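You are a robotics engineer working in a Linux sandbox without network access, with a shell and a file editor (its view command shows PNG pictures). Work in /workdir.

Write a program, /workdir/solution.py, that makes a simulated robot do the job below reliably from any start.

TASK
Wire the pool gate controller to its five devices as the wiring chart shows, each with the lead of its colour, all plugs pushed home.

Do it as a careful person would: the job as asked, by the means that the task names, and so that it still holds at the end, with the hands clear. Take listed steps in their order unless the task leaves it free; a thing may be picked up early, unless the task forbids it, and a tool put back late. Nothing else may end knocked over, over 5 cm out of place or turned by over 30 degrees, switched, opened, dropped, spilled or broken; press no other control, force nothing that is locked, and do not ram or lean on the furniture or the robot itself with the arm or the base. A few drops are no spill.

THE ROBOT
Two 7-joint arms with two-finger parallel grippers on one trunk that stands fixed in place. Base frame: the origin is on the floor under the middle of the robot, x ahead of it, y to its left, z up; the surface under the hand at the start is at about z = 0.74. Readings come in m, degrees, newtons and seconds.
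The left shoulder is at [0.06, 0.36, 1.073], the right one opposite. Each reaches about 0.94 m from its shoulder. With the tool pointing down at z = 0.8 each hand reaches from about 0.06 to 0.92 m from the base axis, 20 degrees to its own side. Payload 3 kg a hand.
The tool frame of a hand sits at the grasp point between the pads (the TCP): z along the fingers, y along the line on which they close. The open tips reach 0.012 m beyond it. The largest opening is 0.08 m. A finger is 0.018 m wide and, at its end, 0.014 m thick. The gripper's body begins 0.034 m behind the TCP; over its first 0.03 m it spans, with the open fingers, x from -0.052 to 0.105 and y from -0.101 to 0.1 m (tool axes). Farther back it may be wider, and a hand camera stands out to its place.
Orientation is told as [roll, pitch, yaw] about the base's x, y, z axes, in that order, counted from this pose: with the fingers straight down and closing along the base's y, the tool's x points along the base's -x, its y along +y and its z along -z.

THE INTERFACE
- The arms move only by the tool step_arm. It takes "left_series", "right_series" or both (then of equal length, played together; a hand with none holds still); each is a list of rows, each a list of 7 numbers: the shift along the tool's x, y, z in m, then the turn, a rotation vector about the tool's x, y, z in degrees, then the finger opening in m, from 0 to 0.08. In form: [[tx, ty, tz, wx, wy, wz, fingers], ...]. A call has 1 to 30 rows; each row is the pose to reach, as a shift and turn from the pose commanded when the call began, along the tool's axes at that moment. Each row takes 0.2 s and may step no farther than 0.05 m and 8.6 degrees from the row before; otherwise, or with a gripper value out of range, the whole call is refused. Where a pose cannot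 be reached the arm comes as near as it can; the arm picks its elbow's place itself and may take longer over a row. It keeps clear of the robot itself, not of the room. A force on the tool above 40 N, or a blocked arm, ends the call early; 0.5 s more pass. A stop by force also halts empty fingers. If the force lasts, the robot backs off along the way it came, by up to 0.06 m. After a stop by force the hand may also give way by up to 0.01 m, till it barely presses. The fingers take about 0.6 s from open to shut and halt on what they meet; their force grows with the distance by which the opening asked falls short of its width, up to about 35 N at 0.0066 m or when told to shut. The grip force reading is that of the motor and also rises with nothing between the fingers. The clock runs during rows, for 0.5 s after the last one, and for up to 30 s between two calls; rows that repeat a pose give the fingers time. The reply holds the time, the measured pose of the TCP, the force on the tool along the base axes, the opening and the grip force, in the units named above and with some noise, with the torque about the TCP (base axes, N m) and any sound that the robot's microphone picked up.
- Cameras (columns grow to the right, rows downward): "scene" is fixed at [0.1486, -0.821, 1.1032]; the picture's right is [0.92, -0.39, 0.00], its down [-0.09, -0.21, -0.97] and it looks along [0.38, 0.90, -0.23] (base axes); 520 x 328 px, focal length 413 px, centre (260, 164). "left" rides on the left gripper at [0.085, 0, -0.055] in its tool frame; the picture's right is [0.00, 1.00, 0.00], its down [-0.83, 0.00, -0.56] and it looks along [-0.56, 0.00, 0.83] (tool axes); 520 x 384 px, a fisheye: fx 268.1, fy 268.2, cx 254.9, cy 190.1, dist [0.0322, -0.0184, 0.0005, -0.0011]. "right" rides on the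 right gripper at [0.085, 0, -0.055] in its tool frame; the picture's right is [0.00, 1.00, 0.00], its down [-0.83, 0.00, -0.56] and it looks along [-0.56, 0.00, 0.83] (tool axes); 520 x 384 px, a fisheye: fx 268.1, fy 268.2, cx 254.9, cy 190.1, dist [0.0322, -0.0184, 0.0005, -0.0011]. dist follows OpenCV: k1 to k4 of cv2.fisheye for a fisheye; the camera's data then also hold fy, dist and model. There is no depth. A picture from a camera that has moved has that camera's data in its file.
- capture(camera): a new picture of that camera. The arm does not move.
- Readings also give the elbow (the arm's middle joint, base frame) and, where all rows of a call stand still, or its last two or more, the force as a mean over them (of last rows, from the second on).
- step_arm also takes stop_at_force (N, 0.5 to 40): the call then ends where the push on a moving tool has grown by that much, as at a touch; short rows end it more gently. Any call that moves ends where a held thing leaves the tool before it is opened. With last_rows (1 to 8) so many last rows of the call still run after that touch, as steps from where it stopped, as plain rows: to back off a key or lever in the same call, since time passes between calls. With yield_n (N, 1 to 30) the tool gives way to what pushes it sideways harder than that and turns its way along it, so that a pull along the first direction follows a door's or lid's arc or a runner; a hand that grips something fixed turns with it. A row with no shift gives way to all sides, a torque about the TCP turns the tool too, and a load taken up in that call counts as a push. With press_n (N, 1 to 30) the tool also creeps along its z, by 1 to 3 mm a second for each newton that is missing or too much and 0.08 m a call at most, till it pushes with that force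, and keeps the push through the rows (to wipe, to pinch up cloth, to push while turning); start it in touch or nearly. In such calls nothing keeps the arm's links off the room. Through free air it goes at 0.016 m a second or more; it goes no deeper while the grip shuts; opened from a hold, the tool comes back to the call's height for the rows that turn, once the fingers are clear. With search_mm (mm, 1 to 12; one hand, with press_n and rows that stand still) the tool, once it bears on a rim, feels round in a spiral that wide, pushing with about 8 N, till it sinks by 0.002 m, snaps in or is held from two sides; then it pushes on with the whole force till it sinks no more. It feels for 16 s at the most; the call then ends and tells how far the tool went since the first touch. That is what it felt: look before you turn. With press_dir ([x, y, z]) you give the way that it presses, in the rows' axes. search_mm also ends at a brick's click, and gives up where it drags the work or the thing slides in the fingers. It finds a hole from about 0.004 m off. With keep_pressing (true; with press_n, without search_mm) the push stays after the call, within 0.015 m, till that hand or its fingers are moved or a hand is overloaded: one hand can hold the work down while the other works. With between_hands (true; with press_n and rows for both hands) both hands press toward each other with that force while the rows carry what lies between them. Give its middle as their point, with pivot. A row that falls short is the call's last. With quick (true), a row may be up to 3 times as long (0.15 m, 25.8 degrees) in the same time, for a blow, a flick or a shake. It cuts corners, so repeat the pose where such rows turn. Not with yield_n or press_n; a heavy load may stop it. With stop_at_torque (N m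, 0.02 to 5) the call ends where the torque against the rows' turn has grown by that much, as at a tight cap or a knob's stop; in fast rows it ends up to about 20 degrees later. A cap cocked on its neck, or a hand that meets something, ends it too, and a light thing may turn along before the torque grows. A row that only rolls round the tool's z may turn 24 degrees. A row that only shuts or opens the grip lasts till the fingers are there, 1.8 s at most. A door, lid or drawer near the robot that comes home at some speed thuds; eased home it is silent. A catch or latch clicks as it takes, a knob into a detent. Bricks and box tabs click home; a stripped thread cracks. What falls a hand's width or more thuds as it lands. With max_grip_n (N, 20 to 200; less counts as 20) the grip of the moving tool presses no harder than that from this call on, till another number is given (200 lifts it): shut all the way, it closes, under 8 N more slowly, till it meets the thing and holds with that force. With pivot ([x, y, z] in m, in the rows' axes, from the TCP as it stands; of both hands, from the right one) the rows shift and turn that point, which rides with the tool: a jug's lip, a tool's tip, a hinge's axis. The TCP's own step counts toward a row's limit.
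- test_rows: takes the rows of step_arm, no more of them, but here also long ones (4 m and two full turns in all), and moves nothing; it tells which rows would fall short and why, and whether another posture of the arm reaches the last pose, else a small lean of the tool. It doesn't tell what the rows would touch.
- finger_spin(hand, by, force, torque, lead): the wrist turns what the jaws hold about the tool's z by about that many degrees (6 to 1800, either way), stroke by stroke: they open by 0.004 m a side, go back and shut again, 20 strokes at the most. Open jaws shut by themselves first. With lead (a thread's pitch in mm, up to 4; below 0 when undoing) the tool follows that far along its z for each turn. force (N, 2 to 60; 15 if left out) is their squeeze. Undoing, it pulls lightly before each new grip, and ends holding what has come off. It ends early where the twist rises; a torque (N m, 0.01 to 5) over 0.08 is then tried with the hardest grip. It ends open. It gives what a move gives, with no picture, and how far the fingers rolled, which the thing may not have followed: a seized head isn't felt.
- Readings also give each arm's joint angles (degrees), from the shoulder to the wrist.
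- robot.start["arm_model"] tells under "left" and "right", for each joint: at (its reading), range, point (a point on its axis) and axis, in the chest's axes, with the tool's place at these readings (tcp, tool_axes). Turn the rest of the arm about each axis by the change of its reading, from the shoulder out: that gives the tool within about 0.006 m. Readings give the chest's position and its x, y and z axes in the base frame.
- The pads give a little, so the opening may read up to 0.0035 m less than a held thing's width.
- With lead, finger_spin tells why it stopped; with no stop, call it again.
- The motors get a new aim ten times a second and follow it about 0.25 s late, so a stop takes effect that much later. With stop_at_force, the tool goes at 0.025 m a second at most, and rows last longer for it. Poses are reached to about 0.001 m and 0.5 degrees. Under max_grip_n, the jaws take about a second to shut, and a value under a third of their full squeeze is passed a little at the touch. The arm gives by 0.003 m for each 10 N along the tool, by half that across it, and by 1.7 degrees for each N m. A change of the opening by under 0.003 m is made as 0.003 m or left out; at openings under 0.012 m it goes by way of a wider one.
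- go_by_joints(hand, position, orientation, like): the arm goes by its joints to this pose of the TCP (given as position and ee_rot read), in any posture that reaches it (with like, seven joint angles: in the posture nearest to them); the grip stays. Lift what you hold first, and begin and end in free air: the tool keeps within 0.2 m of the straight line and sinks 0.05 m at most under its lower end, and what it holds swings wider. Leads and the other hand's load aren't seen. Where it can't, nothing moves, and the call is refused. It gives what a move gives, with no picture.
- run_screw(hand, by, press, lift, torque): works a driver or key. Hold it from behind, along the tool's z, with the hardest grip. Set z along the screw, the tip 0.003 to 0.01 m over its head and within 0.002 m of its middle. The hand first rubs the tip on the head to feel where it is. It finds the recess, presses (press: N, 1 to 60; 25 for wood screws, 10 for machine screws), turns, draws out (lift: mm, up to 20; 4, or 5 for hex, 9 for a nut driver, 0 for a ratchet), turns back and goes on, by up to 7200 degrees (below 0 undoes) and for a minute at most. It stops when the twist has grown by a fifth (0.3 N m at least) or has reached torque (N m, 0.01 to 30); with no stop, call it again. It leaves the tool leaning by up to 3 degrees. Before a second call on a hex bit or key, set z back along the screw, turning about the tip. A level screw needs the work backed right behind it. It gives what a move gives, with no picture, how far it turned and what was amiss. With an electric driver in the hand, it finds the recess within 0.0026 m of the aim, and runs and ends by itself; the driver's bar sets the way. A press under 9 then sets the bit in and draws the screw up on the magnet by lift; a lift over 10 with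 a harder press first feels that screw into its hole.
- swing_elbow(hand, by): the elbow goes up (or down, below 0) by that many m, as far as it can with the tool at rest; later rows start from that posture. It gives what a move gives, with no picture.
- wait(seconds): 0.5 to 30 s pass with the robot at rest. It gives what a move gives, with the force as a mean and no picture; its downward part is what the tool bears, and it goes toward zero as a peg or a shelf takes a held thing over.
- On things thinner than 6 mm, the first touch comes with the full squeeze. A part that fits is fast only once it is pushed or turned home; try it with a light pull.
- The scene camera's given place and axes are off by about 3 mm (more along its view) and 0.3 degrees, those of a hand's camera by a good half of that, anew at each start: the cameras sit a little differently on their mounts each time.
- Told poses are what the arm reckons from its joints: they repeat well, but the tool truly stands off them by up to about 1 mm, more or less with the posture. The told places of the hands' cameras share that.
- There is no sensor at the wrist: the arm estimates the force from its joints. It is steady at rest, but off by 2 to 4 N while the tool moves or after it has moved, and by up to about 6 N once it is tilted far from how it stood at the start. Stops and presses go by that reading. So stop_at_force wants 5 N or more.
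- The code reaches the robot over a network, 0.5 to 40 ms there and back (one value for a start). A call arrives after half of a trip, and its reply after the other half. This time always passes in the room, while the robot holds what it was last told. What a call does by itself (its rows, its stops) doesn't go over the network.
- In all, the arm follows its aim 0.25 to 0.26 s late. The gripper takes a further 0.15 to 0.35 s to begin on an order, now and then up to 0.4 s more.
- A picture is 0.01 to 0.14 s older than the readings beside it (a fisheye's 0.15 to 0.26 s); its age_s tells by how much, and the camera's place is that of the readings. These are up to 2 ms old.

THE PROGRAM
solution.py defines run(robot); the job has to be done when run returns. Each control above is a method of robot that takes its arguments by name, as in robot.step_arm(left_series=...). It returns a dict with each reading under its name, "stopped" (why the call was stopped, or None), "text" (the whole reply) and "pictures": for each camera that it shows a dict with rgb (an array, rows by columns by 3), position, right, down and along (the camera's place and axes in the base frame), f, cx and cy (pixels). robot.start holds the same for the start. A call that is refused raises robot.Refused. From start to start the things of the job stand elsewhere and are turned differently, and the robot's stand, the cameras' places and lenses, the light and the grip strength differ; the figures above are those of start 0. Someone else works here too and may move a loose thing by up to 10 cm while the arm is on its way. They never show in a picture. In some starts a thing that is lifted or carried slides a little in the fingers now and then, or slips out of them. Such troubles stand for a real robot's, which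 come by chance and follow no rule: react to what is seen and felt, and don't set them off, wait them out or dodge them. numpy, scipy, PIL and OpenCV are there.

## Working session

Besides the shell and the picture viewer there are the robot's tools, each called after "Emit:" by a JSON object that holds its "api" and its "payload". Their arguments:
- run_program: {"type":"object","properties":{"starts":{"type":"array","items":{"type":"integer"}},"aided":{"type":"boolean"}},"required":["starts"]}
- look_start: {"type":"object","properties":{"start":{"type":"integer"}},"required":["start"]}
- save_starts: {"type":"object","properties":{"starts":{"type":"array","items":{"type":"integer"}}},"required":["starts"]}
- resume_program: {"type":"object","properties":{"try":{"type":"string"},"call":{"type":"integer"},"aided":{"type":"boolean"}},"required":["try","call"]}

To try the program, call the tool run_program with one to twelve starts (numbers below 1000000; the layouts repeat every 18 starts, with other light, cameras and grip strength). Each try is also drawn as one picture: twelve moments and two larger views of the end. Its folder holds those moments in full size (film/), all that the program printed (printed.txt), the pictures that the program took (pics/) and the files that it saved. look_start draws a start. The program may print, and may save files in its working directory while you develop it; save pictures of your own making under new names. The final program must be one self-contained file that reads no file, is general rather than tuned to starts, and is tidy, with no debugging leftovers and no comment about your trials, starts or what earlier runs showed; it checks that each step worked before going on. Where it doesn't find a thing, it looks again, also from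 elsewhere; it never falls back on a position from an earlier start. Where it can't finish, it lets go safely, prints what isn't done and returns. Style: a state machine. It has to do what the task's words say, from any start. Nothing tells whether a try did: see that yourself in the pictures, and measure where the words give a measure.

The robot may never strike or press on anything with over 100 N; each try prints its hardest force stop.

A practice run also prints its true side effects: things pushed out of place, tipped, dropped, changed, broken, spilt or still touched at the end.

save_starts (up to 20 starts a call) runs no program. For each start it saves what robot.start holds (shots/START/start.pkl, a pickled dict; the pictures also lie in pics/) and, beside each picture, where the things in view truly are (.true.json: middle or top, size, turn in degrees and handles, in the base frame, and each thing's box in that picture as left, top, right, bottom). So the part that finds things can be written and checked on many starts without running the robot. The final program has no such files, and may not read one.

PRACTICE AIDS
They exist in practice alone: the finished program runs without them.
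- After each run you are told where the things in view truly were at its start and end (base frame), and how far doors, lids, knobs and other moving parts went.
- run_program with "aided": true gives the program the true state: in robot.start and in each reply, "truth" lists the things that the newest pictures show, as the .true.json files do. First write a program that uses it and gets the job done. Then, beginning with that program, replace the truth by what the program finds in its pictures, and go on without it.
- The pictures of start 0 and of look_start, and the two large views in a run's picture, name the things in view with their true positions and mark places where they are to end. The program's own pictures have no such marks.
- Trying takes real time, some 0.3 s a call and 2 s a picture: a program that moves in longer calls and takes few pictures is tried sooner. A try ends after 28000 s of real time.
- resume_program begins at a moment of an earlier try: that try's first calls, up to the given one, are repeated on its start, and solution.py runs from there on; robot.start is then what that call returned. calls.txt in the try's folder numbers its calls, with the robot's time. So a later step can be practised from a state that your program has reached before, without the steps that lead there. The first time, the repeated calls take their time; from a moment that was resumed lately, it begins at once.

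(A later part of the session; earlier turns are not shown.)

```bash
cd /workdir; ls; wc -l src/*.py dev.py dev2.py; cat src/a_base.py src/b_panel.py
```

```text
aims.py
cal.pkl
crop.py
dev.py
dev2.py
e0.py
e1.py
e2.py
e3.py
exp1.py
geo.py
kin.py
ld.py
lib0.py
mk.sh
mont.py
ov.py
pics
pp.pkl
runs
shots
solution.py
src
st.py
start0
t1.py
t10.py
t11.py
t2.py
t3.py
t4.py
t5.py
t6.py
t7.py
t8.py
t9.py
v
w1.py
w2.py
w3.py
w4.py
w5.py
w6.py
  228 src/a_base.py
  161 src/b_panel.py
  124 src/c_arm.py
  260 src/d_sight.py
  229 src/e_plan.py
  430 src/f_job.py
   39 dev.py
   34 dev2.py
 1505 total
"""Wire the pool gate controller to its five devices.

Lengths are in metres, angles in degrees.  The panel frame has its origin on
the table under the controller's middle socket, x into the panel, y to the
left and z up.
"""
import collections
import functools
import itertools

import cv2
import numpy as np
from scipy import ndimage
from scipy.optimize import least_squares
from scipy.spatial.transform import Rotation

HANDS = ("left", "right")
SIDE = {"left": 1.0, "right": -1.0}
UP = np.array([0.0, 0.0, 1.0])
TOOL_DOWN = np.diag([-1.0, 1.0, -1.0])
TABLE_Z = 0.74


# ---------------------------------------------------------------- geometry

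def turn(axis, angle):
    return Rotation.from_euler(axis, angle, degrees=True).as_matrix()


def turn_by(vector):
    return Rotation.from_rotvec(vector, degrees=True).as_matrix()


def turn_between(start, end):
    """Rotation vector, in the outer frame, that takes one orientation to another."""
    return Rotation.from_matrix(end @ start.T).as_rotvec(degrees=True)


def heading(yaw):
    return np.array([np.cos(np.radians(yaw)), np.sin(np.radians(yaw)), 0.0])


def wrap(angle):
    return (angle + 180.0) % 360.0 - 180.0


def camera_behind(lean, yaw):
    """Fingers lean towards `yaw`; the camera trails and looks ahead."""
    return turn("z", yaw) @ turn("y", -lean) @ TOOL_DOWN


@functools.lru_cache(maxsize=None)
def camera_ahead(lean, yaw):
    """Fingers lean towards `yaw`; the camera leads and looks down."""
    return camera_behind(lean, yaw) @ turn("z", 180)


class Frame:
    """An upright frame, given by its place and turn in the base frame."""

    def __init__(self, x=0.0, y=0.0, z=0.0, yaw=0.0):
        self.origin, self.yaw, self.axes = np.array([x, y, z], float), yaw, turn("z", yaw)

    def to_base(self, points):
        return np.asarray(points, float) @ self.axes.T + self.origin

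    def from_base(self, points):
        return (np.asarray(points, float) - self.origin) @ self.axes


def grid_of(x, y, z):
    """Points of a plane, in rows and columns; one of the three coordinates is a single number."""
    return np.stack(np.meshgrid(x, y, z, indexing="ij"), -1).squeeze()


def ray_box(origin, rays, low, high):
    """Distance at which each ray enters an axis-aligned box, inf if it misses."""
    inverse = 1.0 / np.where(np.abs(rays) < 1e-9, 1e-9, rays)
    a, b = (np.asarray(low) - origin) * inverse, (np.asarray(high) - origin) * inverse
    enter, leave = np.minimum(a, b).max(-1), np.maximum(a, b).min(-1)
    return np.where((enter <= leave) & (leave > 0), enter, np.inf)


def box_distance(points, low, high):
    """Signed distance of points from an axis-aligned box."""
    excess = np.maximum(np.asarray(low) - points, points - np.asarray(high))
    return np.linalg.norm(np.maximum(excess, 0), axis=-1) + np.minimum(excess.max(-1), 0)


# ----------------------------------------------------------------- cameras

LENS_AT = np.array([0.085, 0.0, -0.055])
LENS_TILT = 34.2
LENS_AXES = np.array([[0.0, 1.0, 0.0],
                      [-np.cos(np.radians(LENS_TILT)), 0.0, -np.sin(np.radians(LENS_TILT))],
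                      [-np.sin(np.radians(LENS_TILT)), 0.0, np.cos(np.radians(LENS_TILT))]])


class View:
    """One picture of a hand's fisheye camera.

    `mount` is the camera's error on its mount: a shift and a rotation vector
    in the camera's own axes.  Places are given in `frame`.
    """

    _pixel_rays = {}
    _free_pixels = {}

    def __init__(self, picture, hand, opening, mount, frame):
        self.rgb = np.asarray(picture["rgb"])
        self.hand, self.opening = hand, opening
        self.told_place = np.array(picture["position"], float)
        u, _, vt = np.linalg.svd(np.array([picture[k] for k in ("right", "down", "along")], float))
        self.told_axes = u @ vt
        self.focal = np.array([picture["f"], picture.get("fy", picture["f"])])
        self.centre = np.array([picture["cx"], picture["cy"]])
        self.dist = np.array(picture["dist"], float)
        self.settle(mount, frame)

    def settle(self, mount, frame):
        self.place = frame.from_base(self.told_place + mount[:3] @ self.told_axes)
        self.axes = turn_by(mount[3:]).T @ self.told_axes @ frame.axes

    def _stretch(self, angle):
        k, a = self.dist, angle * angle
        return 1 + a * (k[0] + a * (k[1] + a * (k[2] + a * k[3])))

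    def project(self, points):
        q = (np.asarray(points, float) - self.place) @ self.axes.T
        radius = np.maximum(np.hypot(q[..., 0], q[..., 1]), 1e-9)
        angle = np.minimum(np.arctan2(radius, q[..., 2]), 1.5)
        return q[..., :2] * (angle * self._stretch(angle) / radius)[..., None] * self.focal + self.centre

    def _lens_rays(self, pixels):
        m = (np.asarray(pixels, float) - self.centre) / self.focal
        seen = np.maximum(np.linalg.norm(m, axis=-1), 1e-9)
        angle = seen
        for _ in range(5):
            angle = seen / self._stretch(angle)
        return np.concatenate([m * (np.sin(angle) / seen)[..., None], np.cos(angle)[..., None]], -1)

    def _all_lens_rays(self):
        if self.hand not in View._pixel_rays:
            rows, columns = self.rgb.shape[:2]
            grid = np.dstack(np.meshgrid(np.arange(columns), np.arange(rows)))
            View._pixel_rays[self.hand] = self._lens_rays(grid).astype(np.float32)
        return View._pixel_rays[self.hand]

    def rays(self, pixels=None):
        return (self._all_lens_rays() if pixels is None else self._lens_rays(pixels)) @ self.axes

    def on_level(self, pixels, z):
        rays = self.rays(pixels)
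        return self.place + rays * ((z - self.place[2]) / np.minimum(rays[..., 2], -1e-3))[..., None]

    def free(self):
        """Pixels that show the room, not the hand or the rim of the lens."""
        key = self.hand, round(self.opening * 500)
        if key not in View._free_pixels:
            lens = self._all_lens_rays()
            rays, half = lens @ LENS_AXES, self.opening / 2
            hidden = lens[..., 2] < np.cos(np.radians(59))
            for low, high in (([-0.02, -0.11, -0.12], [0.02, 0.11, -0.032]),
                              ([-0.011, half - 0.003, -0.012], [0.011, half + 0.017, 0.014]),
                              ([-0.013, half + 0.001, -0.04], [0.013, half + 0.029, -0.008])):
                for mirror in ([1, 1, 1], [1, -1, 1]):
                    hidden |= np.isfinite(ray_box(LENS_AT, rays * mirror, low, high))
            View._free_pixels[key] = ~hidden
        return View._free_pixels[key]

    def sample(self, image, points):
        """Values of an image of this view at the places of 3D points (a 2D grid of them)."""
        at = self.project(points).astype(np.float32)
        return cv2.remap(np.asarray(image, np.float32), at[..., 0], at[..., 1], cv2.INTER_LINEAR)

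    def grey(self):
        return self.rgb.astype(np.float32).mean(2)


# -------------------------------------------------------------------- arms

# All work is done in one family of postures, with the elbow out to the side.
ELBOW_OUT = np.array([-55.0, 52.0, 62.0, 130.0, -90.0, 55.0, -45.0])
WORK_LOW = np.array([-150.0, 15.0, -20.0, 25.0, -156.0, 12.0, -195.0])
WORK_HIGH = np.array([60.0, 92.0, 150.0, 167.0, 30.0, 160.0, 108.0])


class Chain:
    """Kinematics of one arm."""

    def __init__(self, start, hand, frame):
        model, chest = start["arm_model"][hand], np.array(start["chest position"])
        self.zero, self.limits = np.array(model["at"]), np.array(model["range"])
        self.points, self.tcp = frame.from_base(chest + model["point"]), frame.from_base(chest + model["tcp"])
        self.tool = (model["tool_axes"] @ frame.axes).T
        axes = model["axis"] @ frame.axes
        self.axes = axes / np.linalg.norm(axes, axis=1, keepdims=True)

    def forward(self, joints):
        """Tool place and orientation, and each joint's point and axis."""
        turns = turn_by(self.axes * (joints - self.zero)[:, None])
        rotation, shift, points, axes = np.eye(3), np.zeros(3), [], []
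        for point, axis, own in zip(self.points, self.axes, turns):
            points.append(rotation @ point + shift)
            axes.append(rotation @ axis)
            shift = shift + rotation @ (point - own @ point)
            rotation = rotation @ own
        return rotation @ self.tcp + shift, rotation @ self.tool, np.array(points), np.array(axes)

    def solve(self, place, orientation, joints, low, high, like=None):
        """Joint angles within the limits for a pose, or None.  They are drawn towards `like`."""
        joints = np.clip(joints, low, high)
        for step in range(60):
            at, facing, points, axes = self.forward(joints)
            miss = np.r_[place - at, 0.3 * np.radians(turn_between(facing, orientation))]
            settling = like is None or step > 20
            if settling and np.linalg.norm(miss) < 3e-4:
                return joints
            jacobian, moving = np.vstack([np.cross(axes, at - points).T, 0.3 * axes.T]), np.ones(7)
            for _ in range(2):
                used = jacobian * moving
                inverse = used.T @ np.linalg.inv(used @ used.T + 1e-4 * np.eye(6))
                change = np.degrees(inverse @ miss)
                if not settling:
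                    change += 0.3 * (np.diag(moving) - inverse @ used) @ (like - joints)
                moving *= ~((joints <= low) & (change < 0) | (joints >= high) & (change > 0))
            joints = np.clip(joints + change * min(1.0, 15.0 / max(np.abs(change).max(), 1e-9)), low, high)
        return None


# ------------------------------------------------------------------- panel

SOCKET_HEIGHT = 0.050
BOARD = (np.array([0.060, -0.41, 0.0]), np.array([0.085, 0.41, 0.47]))

# Housings from left to right: middle, width, height, grey value of the face.
HOUSINGS = {"power supply": (0.335, 0.105, 0.090, 75),
            "card reader": (0.215, 0.070, 0.120, 35),
            "controller": (0.000, 0.250, 0.140, 135),
            "exit button": (-0.210, 0.070, 0.116, 130),
            "gate strike": (-0.295, 0.045, 0.130, 135),
            "network box": (-0.375, 0.070, 0.084, 190)}
PORTS = {"EXIT": 0.090, "POWER": 0.045, "NETWORK": 0.0, "STRIKE": -0.045, "READER": -0.090}

# The wiring chart: lead colour, controller port, device, kind of plug.
CHART = {"green": ("EXIT", "exit button", "jack"),
         "red": ("POWER", "power supply", "barrel"),
         "yellow": ("NETWORK", "network box", "flat"),
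         "orange": ("STRIKE", "gate strike", "barrel"),
         "blue": ("READER", "card reader", "flat")}

# Width, height and length of each kind of plug's metal tip.
TIPS = {"jack": (0.0035, 0.0035, 0.014), "barrel": (0.0055, 0.0055, 0.010), "flat": (0.0117, 0.008, 0.013)}


# Every socket by name: its place along the panel and the lead that belongs in it.
SOCKETS = {}
for _colour, (_port, _device, _) in CHART.items():
    SOCKETS[_device] = HOUSINGS[_device][0], _colour
    SOCKETS[_port] = PORTS[_port], _colour


def socket_place(name):
    return np.array([0.0, SOCKETS[name][0], SOCKET_HEIGHT])


def fixed_boxes(seated=()):
    """Low and high corners of the board, the housings and what stands out from them."""
    boxes = [BOARD] + [([0.0, y - width / 2, 0.0], [0.06, y + width / 2, height])
                       for y, width, height, _ in HOUSINGS.values()]
    for name, half, bottom, top, depth in (("exit button", 0.018, 0.07, 0.106, 0.014),
                                           ("gate strike", 0.014, 0.074, 0.114, 0.008)):
        boxes.append(([-depth, HOUSINGS[name][0] - half, bottom], [0.0, HOUSINGS[name][0] + half, top]))
    return boxes + [(socket_place(name) - [0.048, 0.008, 0.008], socket_place(name) + [0.0, 0.008, 0.008])
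                    for name in seated]


def draw_panel(y, z):
    """Grey sketch of the panel's front at the given places, and where it is defined."""
    y, z = np.meshgrid(y, z)
    sketch = np.where(z < 0.02, 95.0, 65.0)

    def paint(middle, width, bottom, top, grey):
        sketch[(np.abs(y - middle) <= width / 2) & (z >= bottom) & (z <= top)] = grey

    for name, (middle, width, height, grey) in HOUSINGS.items():
        paint(middle, width, 0.0, height, grey)
        if name != "controller":
            paint(middle, min(0.054, width - 0.006), 0.006, 0.031, max(140, grey))
    paint(0.0, 0.170, 0.108, 0.128, 55)
    paint(0.0, 0.222, 0.069, 0.083, 150)
    paint(0.0, 0.185, 0.011, 0.023, 100)
    paint(HOUSINGS["exit button"][0], 0.030, 0.073, 0.103, 70)
    paint(HOUSINGS["gate strike"][0], 0.028, 0.074, 0.114, 65)
    sketch[z < 0] = 130
    return sketch.astype(np.float32)


def find_panel(views):
    """Sweep a sketch of the panel over the room; return the best place and its correlation."""
    def sweep(xs, ys, yaws, pitch):
        z = np.arange(0.128, -0.012, -pitch)
        own = np.arange(-0.42, 0.39, pitch)
        wide = ys[0] + own[0] + pitch * np.arange(len(own) + round((ys[1] - ys[0]) / pitch))
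        sketch = cv2.GaussianBlur(draw_panel(own, z), (0, 0), 1.0)
        ones, best = np.ones_like(sketch), (-1.0, None)
        images = [np.dstack([cv2.GaussianBlur(v.grey(), (0, 0), 250 * pitch), v.free()]) for v in views]
        for x, yaw in itertools.product(xs, yaws):
            grid, total = Frame(x, 0.0, TABLE_Z, yaw).to_base(grid_of(0.0, wide, z).swapaxes(0, 1)), 0.0
            for view, image in zip(views, images):
                grey, seen = np.moveaxis(view.sample(image, grid), -1, 0)
                seen = (seen > 0.99).astype(np.float32)
                n, g, gg, s, ss, gs = (cv2.matchTemplate(a, b, cv2.TM_CCORR)[0].astype(float) for a, b in (
                    (seen, ones), (seen * grey, ones), (seen * grey ** 2, ones),
                    (seen, sketch), (seen, sketch ** 2), (seen * grey, sketch)))
                n = np.maximum(n, 1)
                spread = np.sqrt(np.maximum(gg - g * g / n, 4 * n) * np.maximum(ss - s * s / n, 4 * n))
                total = total + (gs - g * s / n) / spread * np.minimum(1, n / (0.5 * sketch.size))
            k = int(np.argmax(total))
            if total[k] / len(views) > best[0]:
                best = total[k] / len(views), (x, ys[0] + k * pitch, yaw)
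        return best

    _, (x, y, yaw) = sweep(np.arange(0.48, 0.95, 0.015), (-0.3, 0.35), np.arange(-12, 13, 3), 0.008)
    score, (x, y, yaw) = sweep(x + np.arange(-4, 5) * 0.004, (y - 0.024, y + 0.024),
                               yaw + np.arange(-4, 5) * 0.6, 0.003)
    return Frame(*Frame(x, 0.0, TABLE_Z, yaw).to_base([0.0, y, 0.0]), yaw), score


def peak(scores):
    """Column, row and height of the highest inner peak, to a fraction of a cell."""
    row, column = np.unravel_index(np.argmax(scores[1:-1, 1:-1]), np.subtract(scores.shape, 2))
    near = scores[row:row + 3, column:column + 3]
    offsets = [np.clip((a - c) / min(2 * (a - 2 * b + c), -1e-9), -1, 1) for a, b, c in (near[1], near[:, 1])]
    return column + 1 + offsets[0], row + 1 + offsets[1], near[1, 1]


def sight_socket(view, name, reach):
    """Pixel at which a view shows an empty socket, or None."""
    pitch, (_, middle, level) = 0.0005, socket_place(name)
    kind = CHART[SOCKETS[name][1]][2]
    half = 32 if name == "card reader" else 21 if kind == "flat" else 15
    y, z = np.abs(np.meshgrid(*[pitch * np.arange(-half, half + 1)] * 2))
    width, height, _ = np.add(TIPS[kind], 0.001) / 2
    if name == "card reader":
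        shape = np.abs(np.maximum(y, z) - 0.0118) < 0.0016
    else:
        shape = (y > width) | (z > height) if kind == "flat" else np.hypot(y, z) > width
    steps = pitch * np.arange(-half - round(reach / pitch), half + round(reach / pitch) + 1)
    grid = grid_of(0.0, middle + steps, level + steps).swapaxes(0, 1)
    sight = view.place - socket_place(name)
    if np.linalg.norm(sight) > min(0.4, -sight[0] / 0.42):
        return None
    grey, free = np.moveaxis(view.sample(np.dstack([view.grey(), view.free()]), grid), -1, 0)
    template = cv2.GaussianBlur(shape.astype(np.float32), (0, 0), 1.6)
    scores = cv2.matchTemplate(np.ascontiguousarray(grey), template, cv2.TM_CCOEFF_NORMED)
    column, row, score = peak(scores)
    if score < 0.7 or free[int(row):int(row) + 2 * half, int(column):int(column) + 2 * half].mean() < 0.9:
        return None
    return view.project([0.0, middle + steps[half] + pitch * column, level + steps[half] + pitch * row])


def calibrate(views, panel, level_spread):
    """Fit the panel's place and both cameras' mounts to the sockets seen in the views.

    Returns the panel, the mounts and the number of sightings that agree with them.
    """
    spread = np.array([0.002, 0.002, 0.003, 0.2, 0.2, 0.2] * 2)

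    def unpack(values):
        frame, mounts = Frame(*values[:3] / 1000, values[3]), dict(zip(HANDS, (values[4:] * spread).reshape(2, 6)))
        for view in views:
            view.settle(mounts[view.hand], frame)
        return frame, mounts

    def misses(values):
        unpack(values)
        return np.array([view.project(socket_place(name)) - pixel for view, name, pixel in sightings])

    values = first = np.r_[panel.origin * 1000, panel.yaw, np.zeros(12)]
    for reach in (0.012, 0.004):
        panel, mounts = unpack(values)
        sightings = [(view, name, sight_socket(view, name, reach)) for view in views for name in SOCKETS]
        sightings = [sighting for sighting in sightings if sighting[2] is not None]
        if len(sightings) < 8:
            return panel, mounts, 0
        values = least_squares(lambda v: np.r_[misses(v).ravel() / 0.5, v[4:], (v - first)[2] / 1000 / level_spread],
                               values, loss="soft_l1", f_scale=1.5).x
    return *unpack(values), int((np.linalg.norm(misses(values), axis=1) < 1.5).sum())
```

```bash
cd /workdir; cat src/c_arm.py src/e_plan.py
```

```text
class Trouble(Exception):
    """A move did not go as planned."""


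class Arm:
    """Moves one hand and keeps track of the pose last commanded."""

    def __init__(self, robot, hand):
        self.robot, self.hand, self.side = robot, hand, SIDE[hand]
        self.reply, self.frame, self.heard = robot.start, Frame(), set()
        self.opening = min(0.08, self.read("grip_width"))
        self.place, self.facing = self.measured()
        self.settle(np.zeros(6), self.frame)

    def settle(self, mount, frame):
        """Work in `frame` from now on, with this correction for the camera's mount."""
        self.place = frame.from_base(self.frame.to_base(self.place))
        self.facing = frame.axes.T @ self.frame.axes @ self.facing
        self.mount, self.frame, self.chain = mount, frame, Chain(self.robot.start, self.hand, frame)
        self._reachable = {}

    def read(self, name):
        return self.reply[f"{self.hand}_{name}"]

    def measured(self):
        return (self.frame.from_base(self.read("position")),
                self.frame.axes.T @ turn("xyz", self.read("ee_rot")) @ TOOL_DOWN)

    def posture(self, place, facing):
        """Working joint angles for a pose, or None if it is out of reach."""
        for wrist in (0.0, 90.0, -90.0):
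            joints = self.chain.solve(place, facing, ELBOW_OUT + np.eye(7)[6] * wrist, WORK_LOW, WORK_HIGH, ELBOW_OUT)
            if joints is not None:
                return joints
        return None

    def reaches(self, place, facing):
        key = tuple(np.round(np.r_[place / 0.02, facing[:, 1:].ravel() / 0.12]).astype(int))
        if key not in self._reachable:
            self._reachable[key] = self.posture(place, facing) is not None
        return self._reachable[key]

    def swing(self, place, facing, joints=None, splits=3):
        """Go to a pose in free air by the joints, keeping near the straight line."""
        joints = self.posture(place, facing) if joints is None else joints
        if joints is None:
            return self.glide((place, facing))
        now, line = np.array(self.read("joint angles")), place - self.place
        way = np.array([self.chain.forward(q)[0] for q in np.linspace(now, joints, 9)]) - self.place
        share = np.clip(way @ line / max(line @ line, 1e-9), 0, 1)
        if splits and np.linalg.norm(way - share[:, None] * line, axis=1).max() > 0.03:
            middle, (low, high) = self.place + line / 2, self.chain.limits.T
            between = self.chain.forward((now + joints) / 2)[1]
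            halfway = self.chain.solve(middle, between, (now + joints) / 2, low + 4, high - 4)
            if halfway is not None:
                return (self.swing(middle, between, halfway, splits - 1)
                        and self.swing(place, facing, joints, splits - 1))
        angles = Rotation.from_matrix(self.frame.axes @ facing @ TOOL_DOWN).as_euler("xyz", degrees=True)
        try:
            self.reply = self._call("go_by_joints", hand=self.hand, position=self.frame.to_base(place).tolist(),
                                    orientation=angles.tolist(), like=joints.tolist())
        except self.robot.Refused:
            return self.glide((place, facing))
        return self._arrived(place, facing)

    def glide(self, *poses, stride=0.04, twist=7.0, opening=None, hold=0, **options):
        """Go straight through (place, orientation) poses; tell whether the last was reached."""
        self.opening = self.opening if opening is None else opening
        path = [(self.place, self.facing)]
        for place, facing in poses:
            begin, first = path[-1]
            shift, spin = place - begin, turn_between(first, facing)
            count = int(np.ceil(max(np.linalg.norm(shift) / stride, np.linalg.norm(spin) / twist, 1)))
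            path += [(begin + shift * k / count, turn_by(spin * k / count) @ first) for k in range(1, count + 1)]
        path = path[1:] + path[-1:] * hold
        for part in (path[k:k + 30] for k in range(0, len(path), 30)):
            rows = [np.r_[(place - self.place) @ self.facing, turn_between(self.facing, facing) @ self.facing,
                          self.opening].tolist() for place, facing in part]
            self.reply = self._call("step_arm", **{f"{self.hand}_series": rows}, **options)
            if not self._arrived(*part[-1], pressed="press_n" in options):
                return False
        return True

    def shift(self, by, **options):
        return self.glide((self.place + by, self.facing), **options)

    def grip(self, opening):
        self.glide(opening=opening, hold=2)
        return self.read("grip_width")

    def press(self, direction, force, **options):
        self.glide(hold=5, press_n=force, press_dir=(direction @ self.facing).tolist(), **options)

    def look(self):
        self.reply = self._call("wait", seconds=0.5)
        self.place, self.facing = self.measured()
        picture = self._call("capture", camera=self.hand)["pictures"][self.hand]
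        return View(picture, self.hand, self.read("grip_width"), self.mount, self.frame)

    def _call(self, control, **arguments):
        reply = getattr(self.robot, control)(**arguments)
        for line in reply.get("text", "").splitlines():
            if line.startswith("heard"):
                self.heard |= {sound for sound in ("snap", "pop") if sound in line}
        return reply

    def _arrived(self, place, facing, pressed=False):
        at, now = self.measured()
        there = (not self.reply["stopped"] and np.linalg.norm(at - place) < 0.004
                 and np.linalg.norm(turn_between(now, facing)) < 3)
        self.place, self.facing = (place, facing) if there and not pressed else (at, now)
        return there


def camera_at(eye, facing):
    """Tool pose that puts the camera at `eye`."""
    return eye - facing @ LENS_AT, facing


def outlook(y, height=0.27):
    """Tool pose from which the camera sees the table from its edge to the panel."""
    return camera_at(np.array([-0.2, y, height]), camera_behind(-10, 0))


# --------------------------------------------------------- choosing a hold

WORK_LEAN = 35.0
WORK_FACING = camera_ahead(WORK_LEAN, 0)
GRIP_BACK = 0.008
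SHORT_REACH = 0.085
LEAD_SPAN = 0.46
LAY_RISE = 0.035


def block(low, high):
    """Points that fill a box given in mm."""
    return grid_of(*(np.linspace(a, b, (b - a) // 13 + 2) for a, b in zip(low, high))).reshape(-1, 3) / 1000


# The hand in the tool's axes: body, motor, camera and wrist, and one finger from its pad outwards.
HAND_POINTS = np.vstack([block((-21, -101, -100), (21, 101, -34)), block((-52, -16, -85), (-21, 16, -46)),
                         block((21, -16, -85), (105, 16, -62)), block((78, -16, -85), (105, 16, -49))]
                        + [[radius * heading(yaw) - back * UP for yaw in range(0, 360, 15)]
                           for back, radius in ((0.11, 0.09), (0.15, 0.09), (0.2, 0.07), (0.26, 0.07))])
FINGER_POINTS = np.array([[x, y * thickness, z] for x in (-9, 0, 9) for y in (0, 0.5, 1) for z, thickness in
                          ((12, 14), (4, 14), (-4, 15), (-12, 18), (-23, 23), (-34, 26))]) / 1000


@functools.lru_cache(maxsize=None)
def finger_points(opening):
    finger = FINGER_POINTS + [0.0, opening / 2, 0.0]
    return np.vstack([finger, finger * [1, -1, 1]])


def tcp_height(lean, gap):
    """Height of the TCP at which the fingertips are `gap` over the table."""
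    return gap + 0.012 * np.cos(np.radians(lean)) + 0.009 * np.sin(np.radians(lean))


class Relief:
    """Heights of the fixed things and the seated plugs, widened by a margin."""

    PITCH = 0.002
    X, Y = np.arange(-0.1, 0.08, PITCH), np.arange(-0.46, 0.46, PITCH)

    def __init__(self, seated, margin=0.005):
        self.height = np.zeros((len(self.X), len(self.Y)))
        for low, high in fixed_boxes(seated):
            inside = np.outer((self.X > low[0] - margin) & (self.X < high[0] + margin),
                              (self.Y > low[1] - margin) & (self.Y < high[1] + margin))
            self.height = np.maximum(self.height, inside * (high[2] + margin))

    def admits(self, place, facing, opening):
        """Whether the hand can come straight down to a pose."""
        points = np.vstack([HAND_POINTS, finger_points(opening)]) @ facing.T + place
        cells = np.round((points[:, :2] - [self.X[0], self.Y[0]]) / self.PITCH).astype(int)
        return (points[:, 2] > self.height[tuple(np.clip(cells, 0, np.subtract(self.height.shape, 1)).T)]).all()


class Hold:
    """A way to take a lead, `reach` behind the middle of a plug's body.

    The jaws come down turned by `skew` from the lead, which lines up with
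    them as they shut; with a skew near 180 the plug points back under the hand.
    """

    def __init__(self, plug, point, along, reach, skew, lean, gap, opening, cost):
        self.plug, self.reach, self.lean, self.gap, self.opening, self.cost = plug, reach, lean, gap, opening, cost
        self.yaw, self.backwards = round(wrap(along + skew)), abs(skew) > 90
        self.place, self.facing = np.r_[point[:2], tcp_height(lean, gap)], camera_ahead(lean, self.yaw)
        self.on_body = reach < BODY_HALF[0]
        self.arm = None

    def laying(self, place, yaw):
        """The hand's pose when the plug it holds lies at a place."""
        return (np.r_[(place - self.reach * heading(yaw))[:2], self.place[2]],
                camera_ahead(self.lean, yaw + 180 * self.backwards))


def opening_for(width, span, skew, play):
    """Opening that passes a thing lying askew between jaws which come down `span` along it."""
    slant = np.radians(min(abs(skew), abs(180 - abs(skew))))
    return round(width / np.cos(slant) + span * np.tan(slant) + 2 * play, 3)


def body_holds(plug, reaches, leans, ways):
    return [Hold(plug, plug.points([-reach, 0, 0]), plug.yaw, reach, way + skew, lean, gap,
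                 opening_for(0.015, 0.024, skew, play), abs(skew) / 40 + way / 400 + abs(lean - WORK_LEAN) / 100
                 + 30 * gap + 30 * (0.0065 - play) + 15 * abs(reach - GRIP_BACK))
            for reach, lean, way, skew, gap, play in itertools.product(
                reaches, leans, ways, (0, -8, 8, -16, 16), (0.0015, 0.006), (0.0065, 0.0035))]


def working_holds(plug):
    """Holds from which a plug can be pushed into its socket."""
    return body_holds(plug, [GRIP_BACK], [WORK_LEAN], [0])


def moving_holds(plug):
    """Holds, on the body or the cable, by which a plug can be brought elsewhere."""
    holds = body_holds(plug, [GRIP_BACK, -0.004], [WORK_LEAN, 15.0], [0, 180])
    run = -BOOT_END + np.r_[0, np.cumsum(np.linalg.norm(np.diff(plug.cable, axis=0), axis=1))]
    for k in range(2, len(plug.cable) - 2, 2):
        towards = plug.cable[k - 2] - plug.cable[k + 2]
        along = np.degrees(np.arctan2(towards[1], towards[0]))
        cost = 0.2 + 4 * run[k] + 0.8 * (run[k] > SHORT_REACH)
        holds += [Hold(plug, plug.cable[k], along, run[k], way + skew, lean, 0.0008,
                       opening_for(0.0045, 0.008, skew, 0.005), cost + abs(skew) / 150 + way / 300)
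                  for lean, way, skew in itertools.product((WORK_LEAN, 42.0), (0, 180), (0, -20, 20, -40, 40, -55, 55))]
    return holds


class Scene:
    """The loose plugs that some pictures show, and the ways to take and lay them."""

    def __init__(self, pictures, seated):
        self.plan, self.relief, self.plugs = Plan(pictures, seated), Relief(seated), []
        self.seated, self.missing = set(seated), []
        for colour, (port, device, _) in CHART.items():
            sockets = [name for name in (device, port) if name not in seated]
            plugs = self.plan.find_plugs(colour)[:len(sockets)] if sockets else []
            plugs.sort(key=lambda plug: -plug.place[1] * SOCKETS[device][0])
            if len(plugs) < len(sockets):
                self.missing.append(colour)
                sockets.sort(key=lambda name: sum(abs(SOCKETS[name][0] - plug.place[1]) for plug in plugs))
            for plug, socket in zip(plugs, sockets):
                plug.socket, plug.cable = socket, self.plan.trace_cable(plug)
            self.plugs += plugs
        self.any_cable = np.max(list(self.plan.cables.values()), axis=0)
        self.foreign = {colour: np.max([layer for other, layer in self.plan.cables.items() if other != colour], axis=0)
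                        for colour in TINTS}

    def _present(self, layer, place, yaw, along, across):
        """How surely, from 0 to 1, a layer shows something in a patch."""
        points = place + np.array([[x, y, 0.0] for x in along for y in across]) @ np.array(
            [heading(yaw), heading(yaw + 90), UP])
        return np.clip(2.5 * self.plan.read(layer, points).max() - 0.5, 0, 1)

    def burden(self, plug):
        """Cost of the cables that lie over or under a plug."""
        present = functools.partial(self._present, self.foreign[plug.colour], plug.place, plug.yaw)
        length = np.arange(-0.022, 0.026, 0.003)
        return (1.5 * present(length, [-0.002, 0.002])
                + 0.7 * min(present(length, [-0.0095, -0.012]), present(length, [0.0095, 0.012])))

    def clutter(self, hold):
        """Cost of what the fingers would land on or catch."""
        plug, half = hold.plug, hold.opening / 2
        present = functools.partial(self._present, place=hold.place, yaw=hold.yaw, along=(-0.003, 0.0015, 0.006))
        beneath = np.outer([-1, 1], half + np.linspace(0.0, 0.015, 6)).ravel()
        cables = max(present(self.foreign[plug.colour] if hold.on_body else self.any_cable, across=beneath),
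                     present(self.foreign[plug.colour], across=np.linspace(-half, half, 9)))
        cost = cables * (0.25 if hold.gap > 0.005 else 2.0)
        if not hold.on_body:
            cost += 3 * (1 - present(self.plan.cables[plug.colour], across=[-0.002, 0.0, 0.002]))
        fingers = np.vstack([finger_points(hold.opening), finger_points(0.0)]) @ hold.facing.T + hold.place
        for other in self.plugs:
            if np.linalg.norm(other.place - hold.place) < 0.09 and not (other is plug and hold.on_body):
                own = (fingers - other.place) @ other.axes
                if min(box_distance(own, -BODY_HALF, BODY_HALF).min(),
                       box_distance(own, [-0.027, -0.004, -0.01], [0.026, 0.004, 0.004]).min()) < 0.0025:
                    cost += 4.0
        return cost

    def best_hold(self, holds, arms, extra=lambda hold: 0.0):
        """The cheapest of the holds that one of the arms can take, or None."""
        holds, best = sorted(holds, key=lambda hold: hold.cost), None
        for hold in holds:
            if best and hold.cost >= best.cost:
                break
            if not self.relief.admits(hold.place, hold.facing, hold.opening):
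                continue
            hold.cost += self.clutter(hold) + extra(hold)
            if not best or hold.cost < best.cost:
                hold.arm = able_arm(arms, hold.place, hold.facing)
                best = hold if hold.arm else best
        return best

    def slack_to(self, plug, place, reach=0.0):
        """Cable to spare if the lead is held at a place, `reach` behind a plug."""
        anchors = [socket_place(name) for name in self.seated if SOCKETS[name][1] == plug.colour]
        return min((LEAD_SPAN - reach - np.linalg.norm(place - anchor) for anchor in anchors), default=1.0)

    def lay_route(self, hold, start, arms):
        """Poses that lead from `start` to a free spot where one of the arms can take the held plug, or None."""
        plug, crowded = hold.plug, Relief(SOCKETS, 0.012)
        others = np.reshape([other.place for other in self.plugs if other is not plug], (-1, 3))
        anchor = plug.cable[-1] if len(plug.cable) > 20 else plug.place - 0.2 * heading(plug.yaw)
        spots = []
        for x, y, yaw in itertools.product(np.arange(-0.11, -0.225, -0.015), np.arange(-0.48, 0.49, 0.02),
                                           range(-100, 101, 20)):
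            place = np.array([x, y, BODY_HALF[2]])
            rear = place - (hold.reach + 0.04) * heading(yaw)
            if (np.linalg.norm(place - start[0]) > 0.26 or rear[0] < -0.245
                    or self.slack_to(plug, rear, hold.reach + 0.02) < 0):
                continue
            trail = np.linspace(rear, anchor, 12)
            lead = np.degrees(np.arctan2(*(rear - anchor)[1::-1]))
            spots.append((3 * np.clip(1 - np.linalg.norm(others - place, axis=1) / 0.07, 0, 1).sum()
                          + np.clip(1 - np.linalg.norm(others[:, None] - trail, axis=2).min(1) / 0.04, 0, 1).sum()
                          + 0.6 * self._present(self.foreign[plug.colour], place, yaw,
                                                np.arange(-0.025, 0.026, 0.005), [-0.01, -0.005, 0, 0.005, 0.01])
                          + 0.7 * (wrap(yaw - lead) / 90) ** 2 + 2 * np.linalg.norm(place - plug.place)
                          + 3 * max(0.0, -0.19 - rear[0]), place, yaw))
        spare = None
        for _, place, yaw in sorted(spots, key=lambda spot: spot[0]):
            end = hold.laying(place, yaw)
            out = np.r_[min(start[0][0], -0.11), start[0][1:]], start[1]
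            route = [out, (end[0] + LAY_RISE * UP, end[1]), end]
            spin = turn_between(start[1], end[1])
            if (np.linalg.norm(spin) > 110 or not self.relief.admits(*end, hold.opening) or not all(
                    self.relief.admits(out[0] + share * (route[1][0] - out[0]), turn_by(share * spin) @ start[1], 0.015)
                    for share in (0.25, 0.5, 0.75))):
                continue
            ready = place - GRIP_BACK * heading(yaw) + 0.009 * UP, camera_ahead(WORK_LEAN, yaw)
            if (crowded.admits(*ready, 0.028) or not spare) and hold.arm.reaches(*end):
                if crowded.admits(*ready, 0.028) and able_arm(arms, *ready):
                    return route
                spare = spare or route
        return spare


def able_arm(arms, place, facing):
    """The arm that reaches a pose; the one on that side if both do."""
    return next((arm for arm in sorted(arms, key=lambda arm: -arm.side * place[1]) if arm.reaches(place, facing)), None)


def is_free(plug, relief, arms):
    """Whether the fixed things let one of the arms take a plug by a working hold."""
    return any(relief.admits(hold.place, hold.facing, hold.opening) and able_arm(arms, hold.place, hold.facing)
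               for hold in working_holds(plug)[::4])
```

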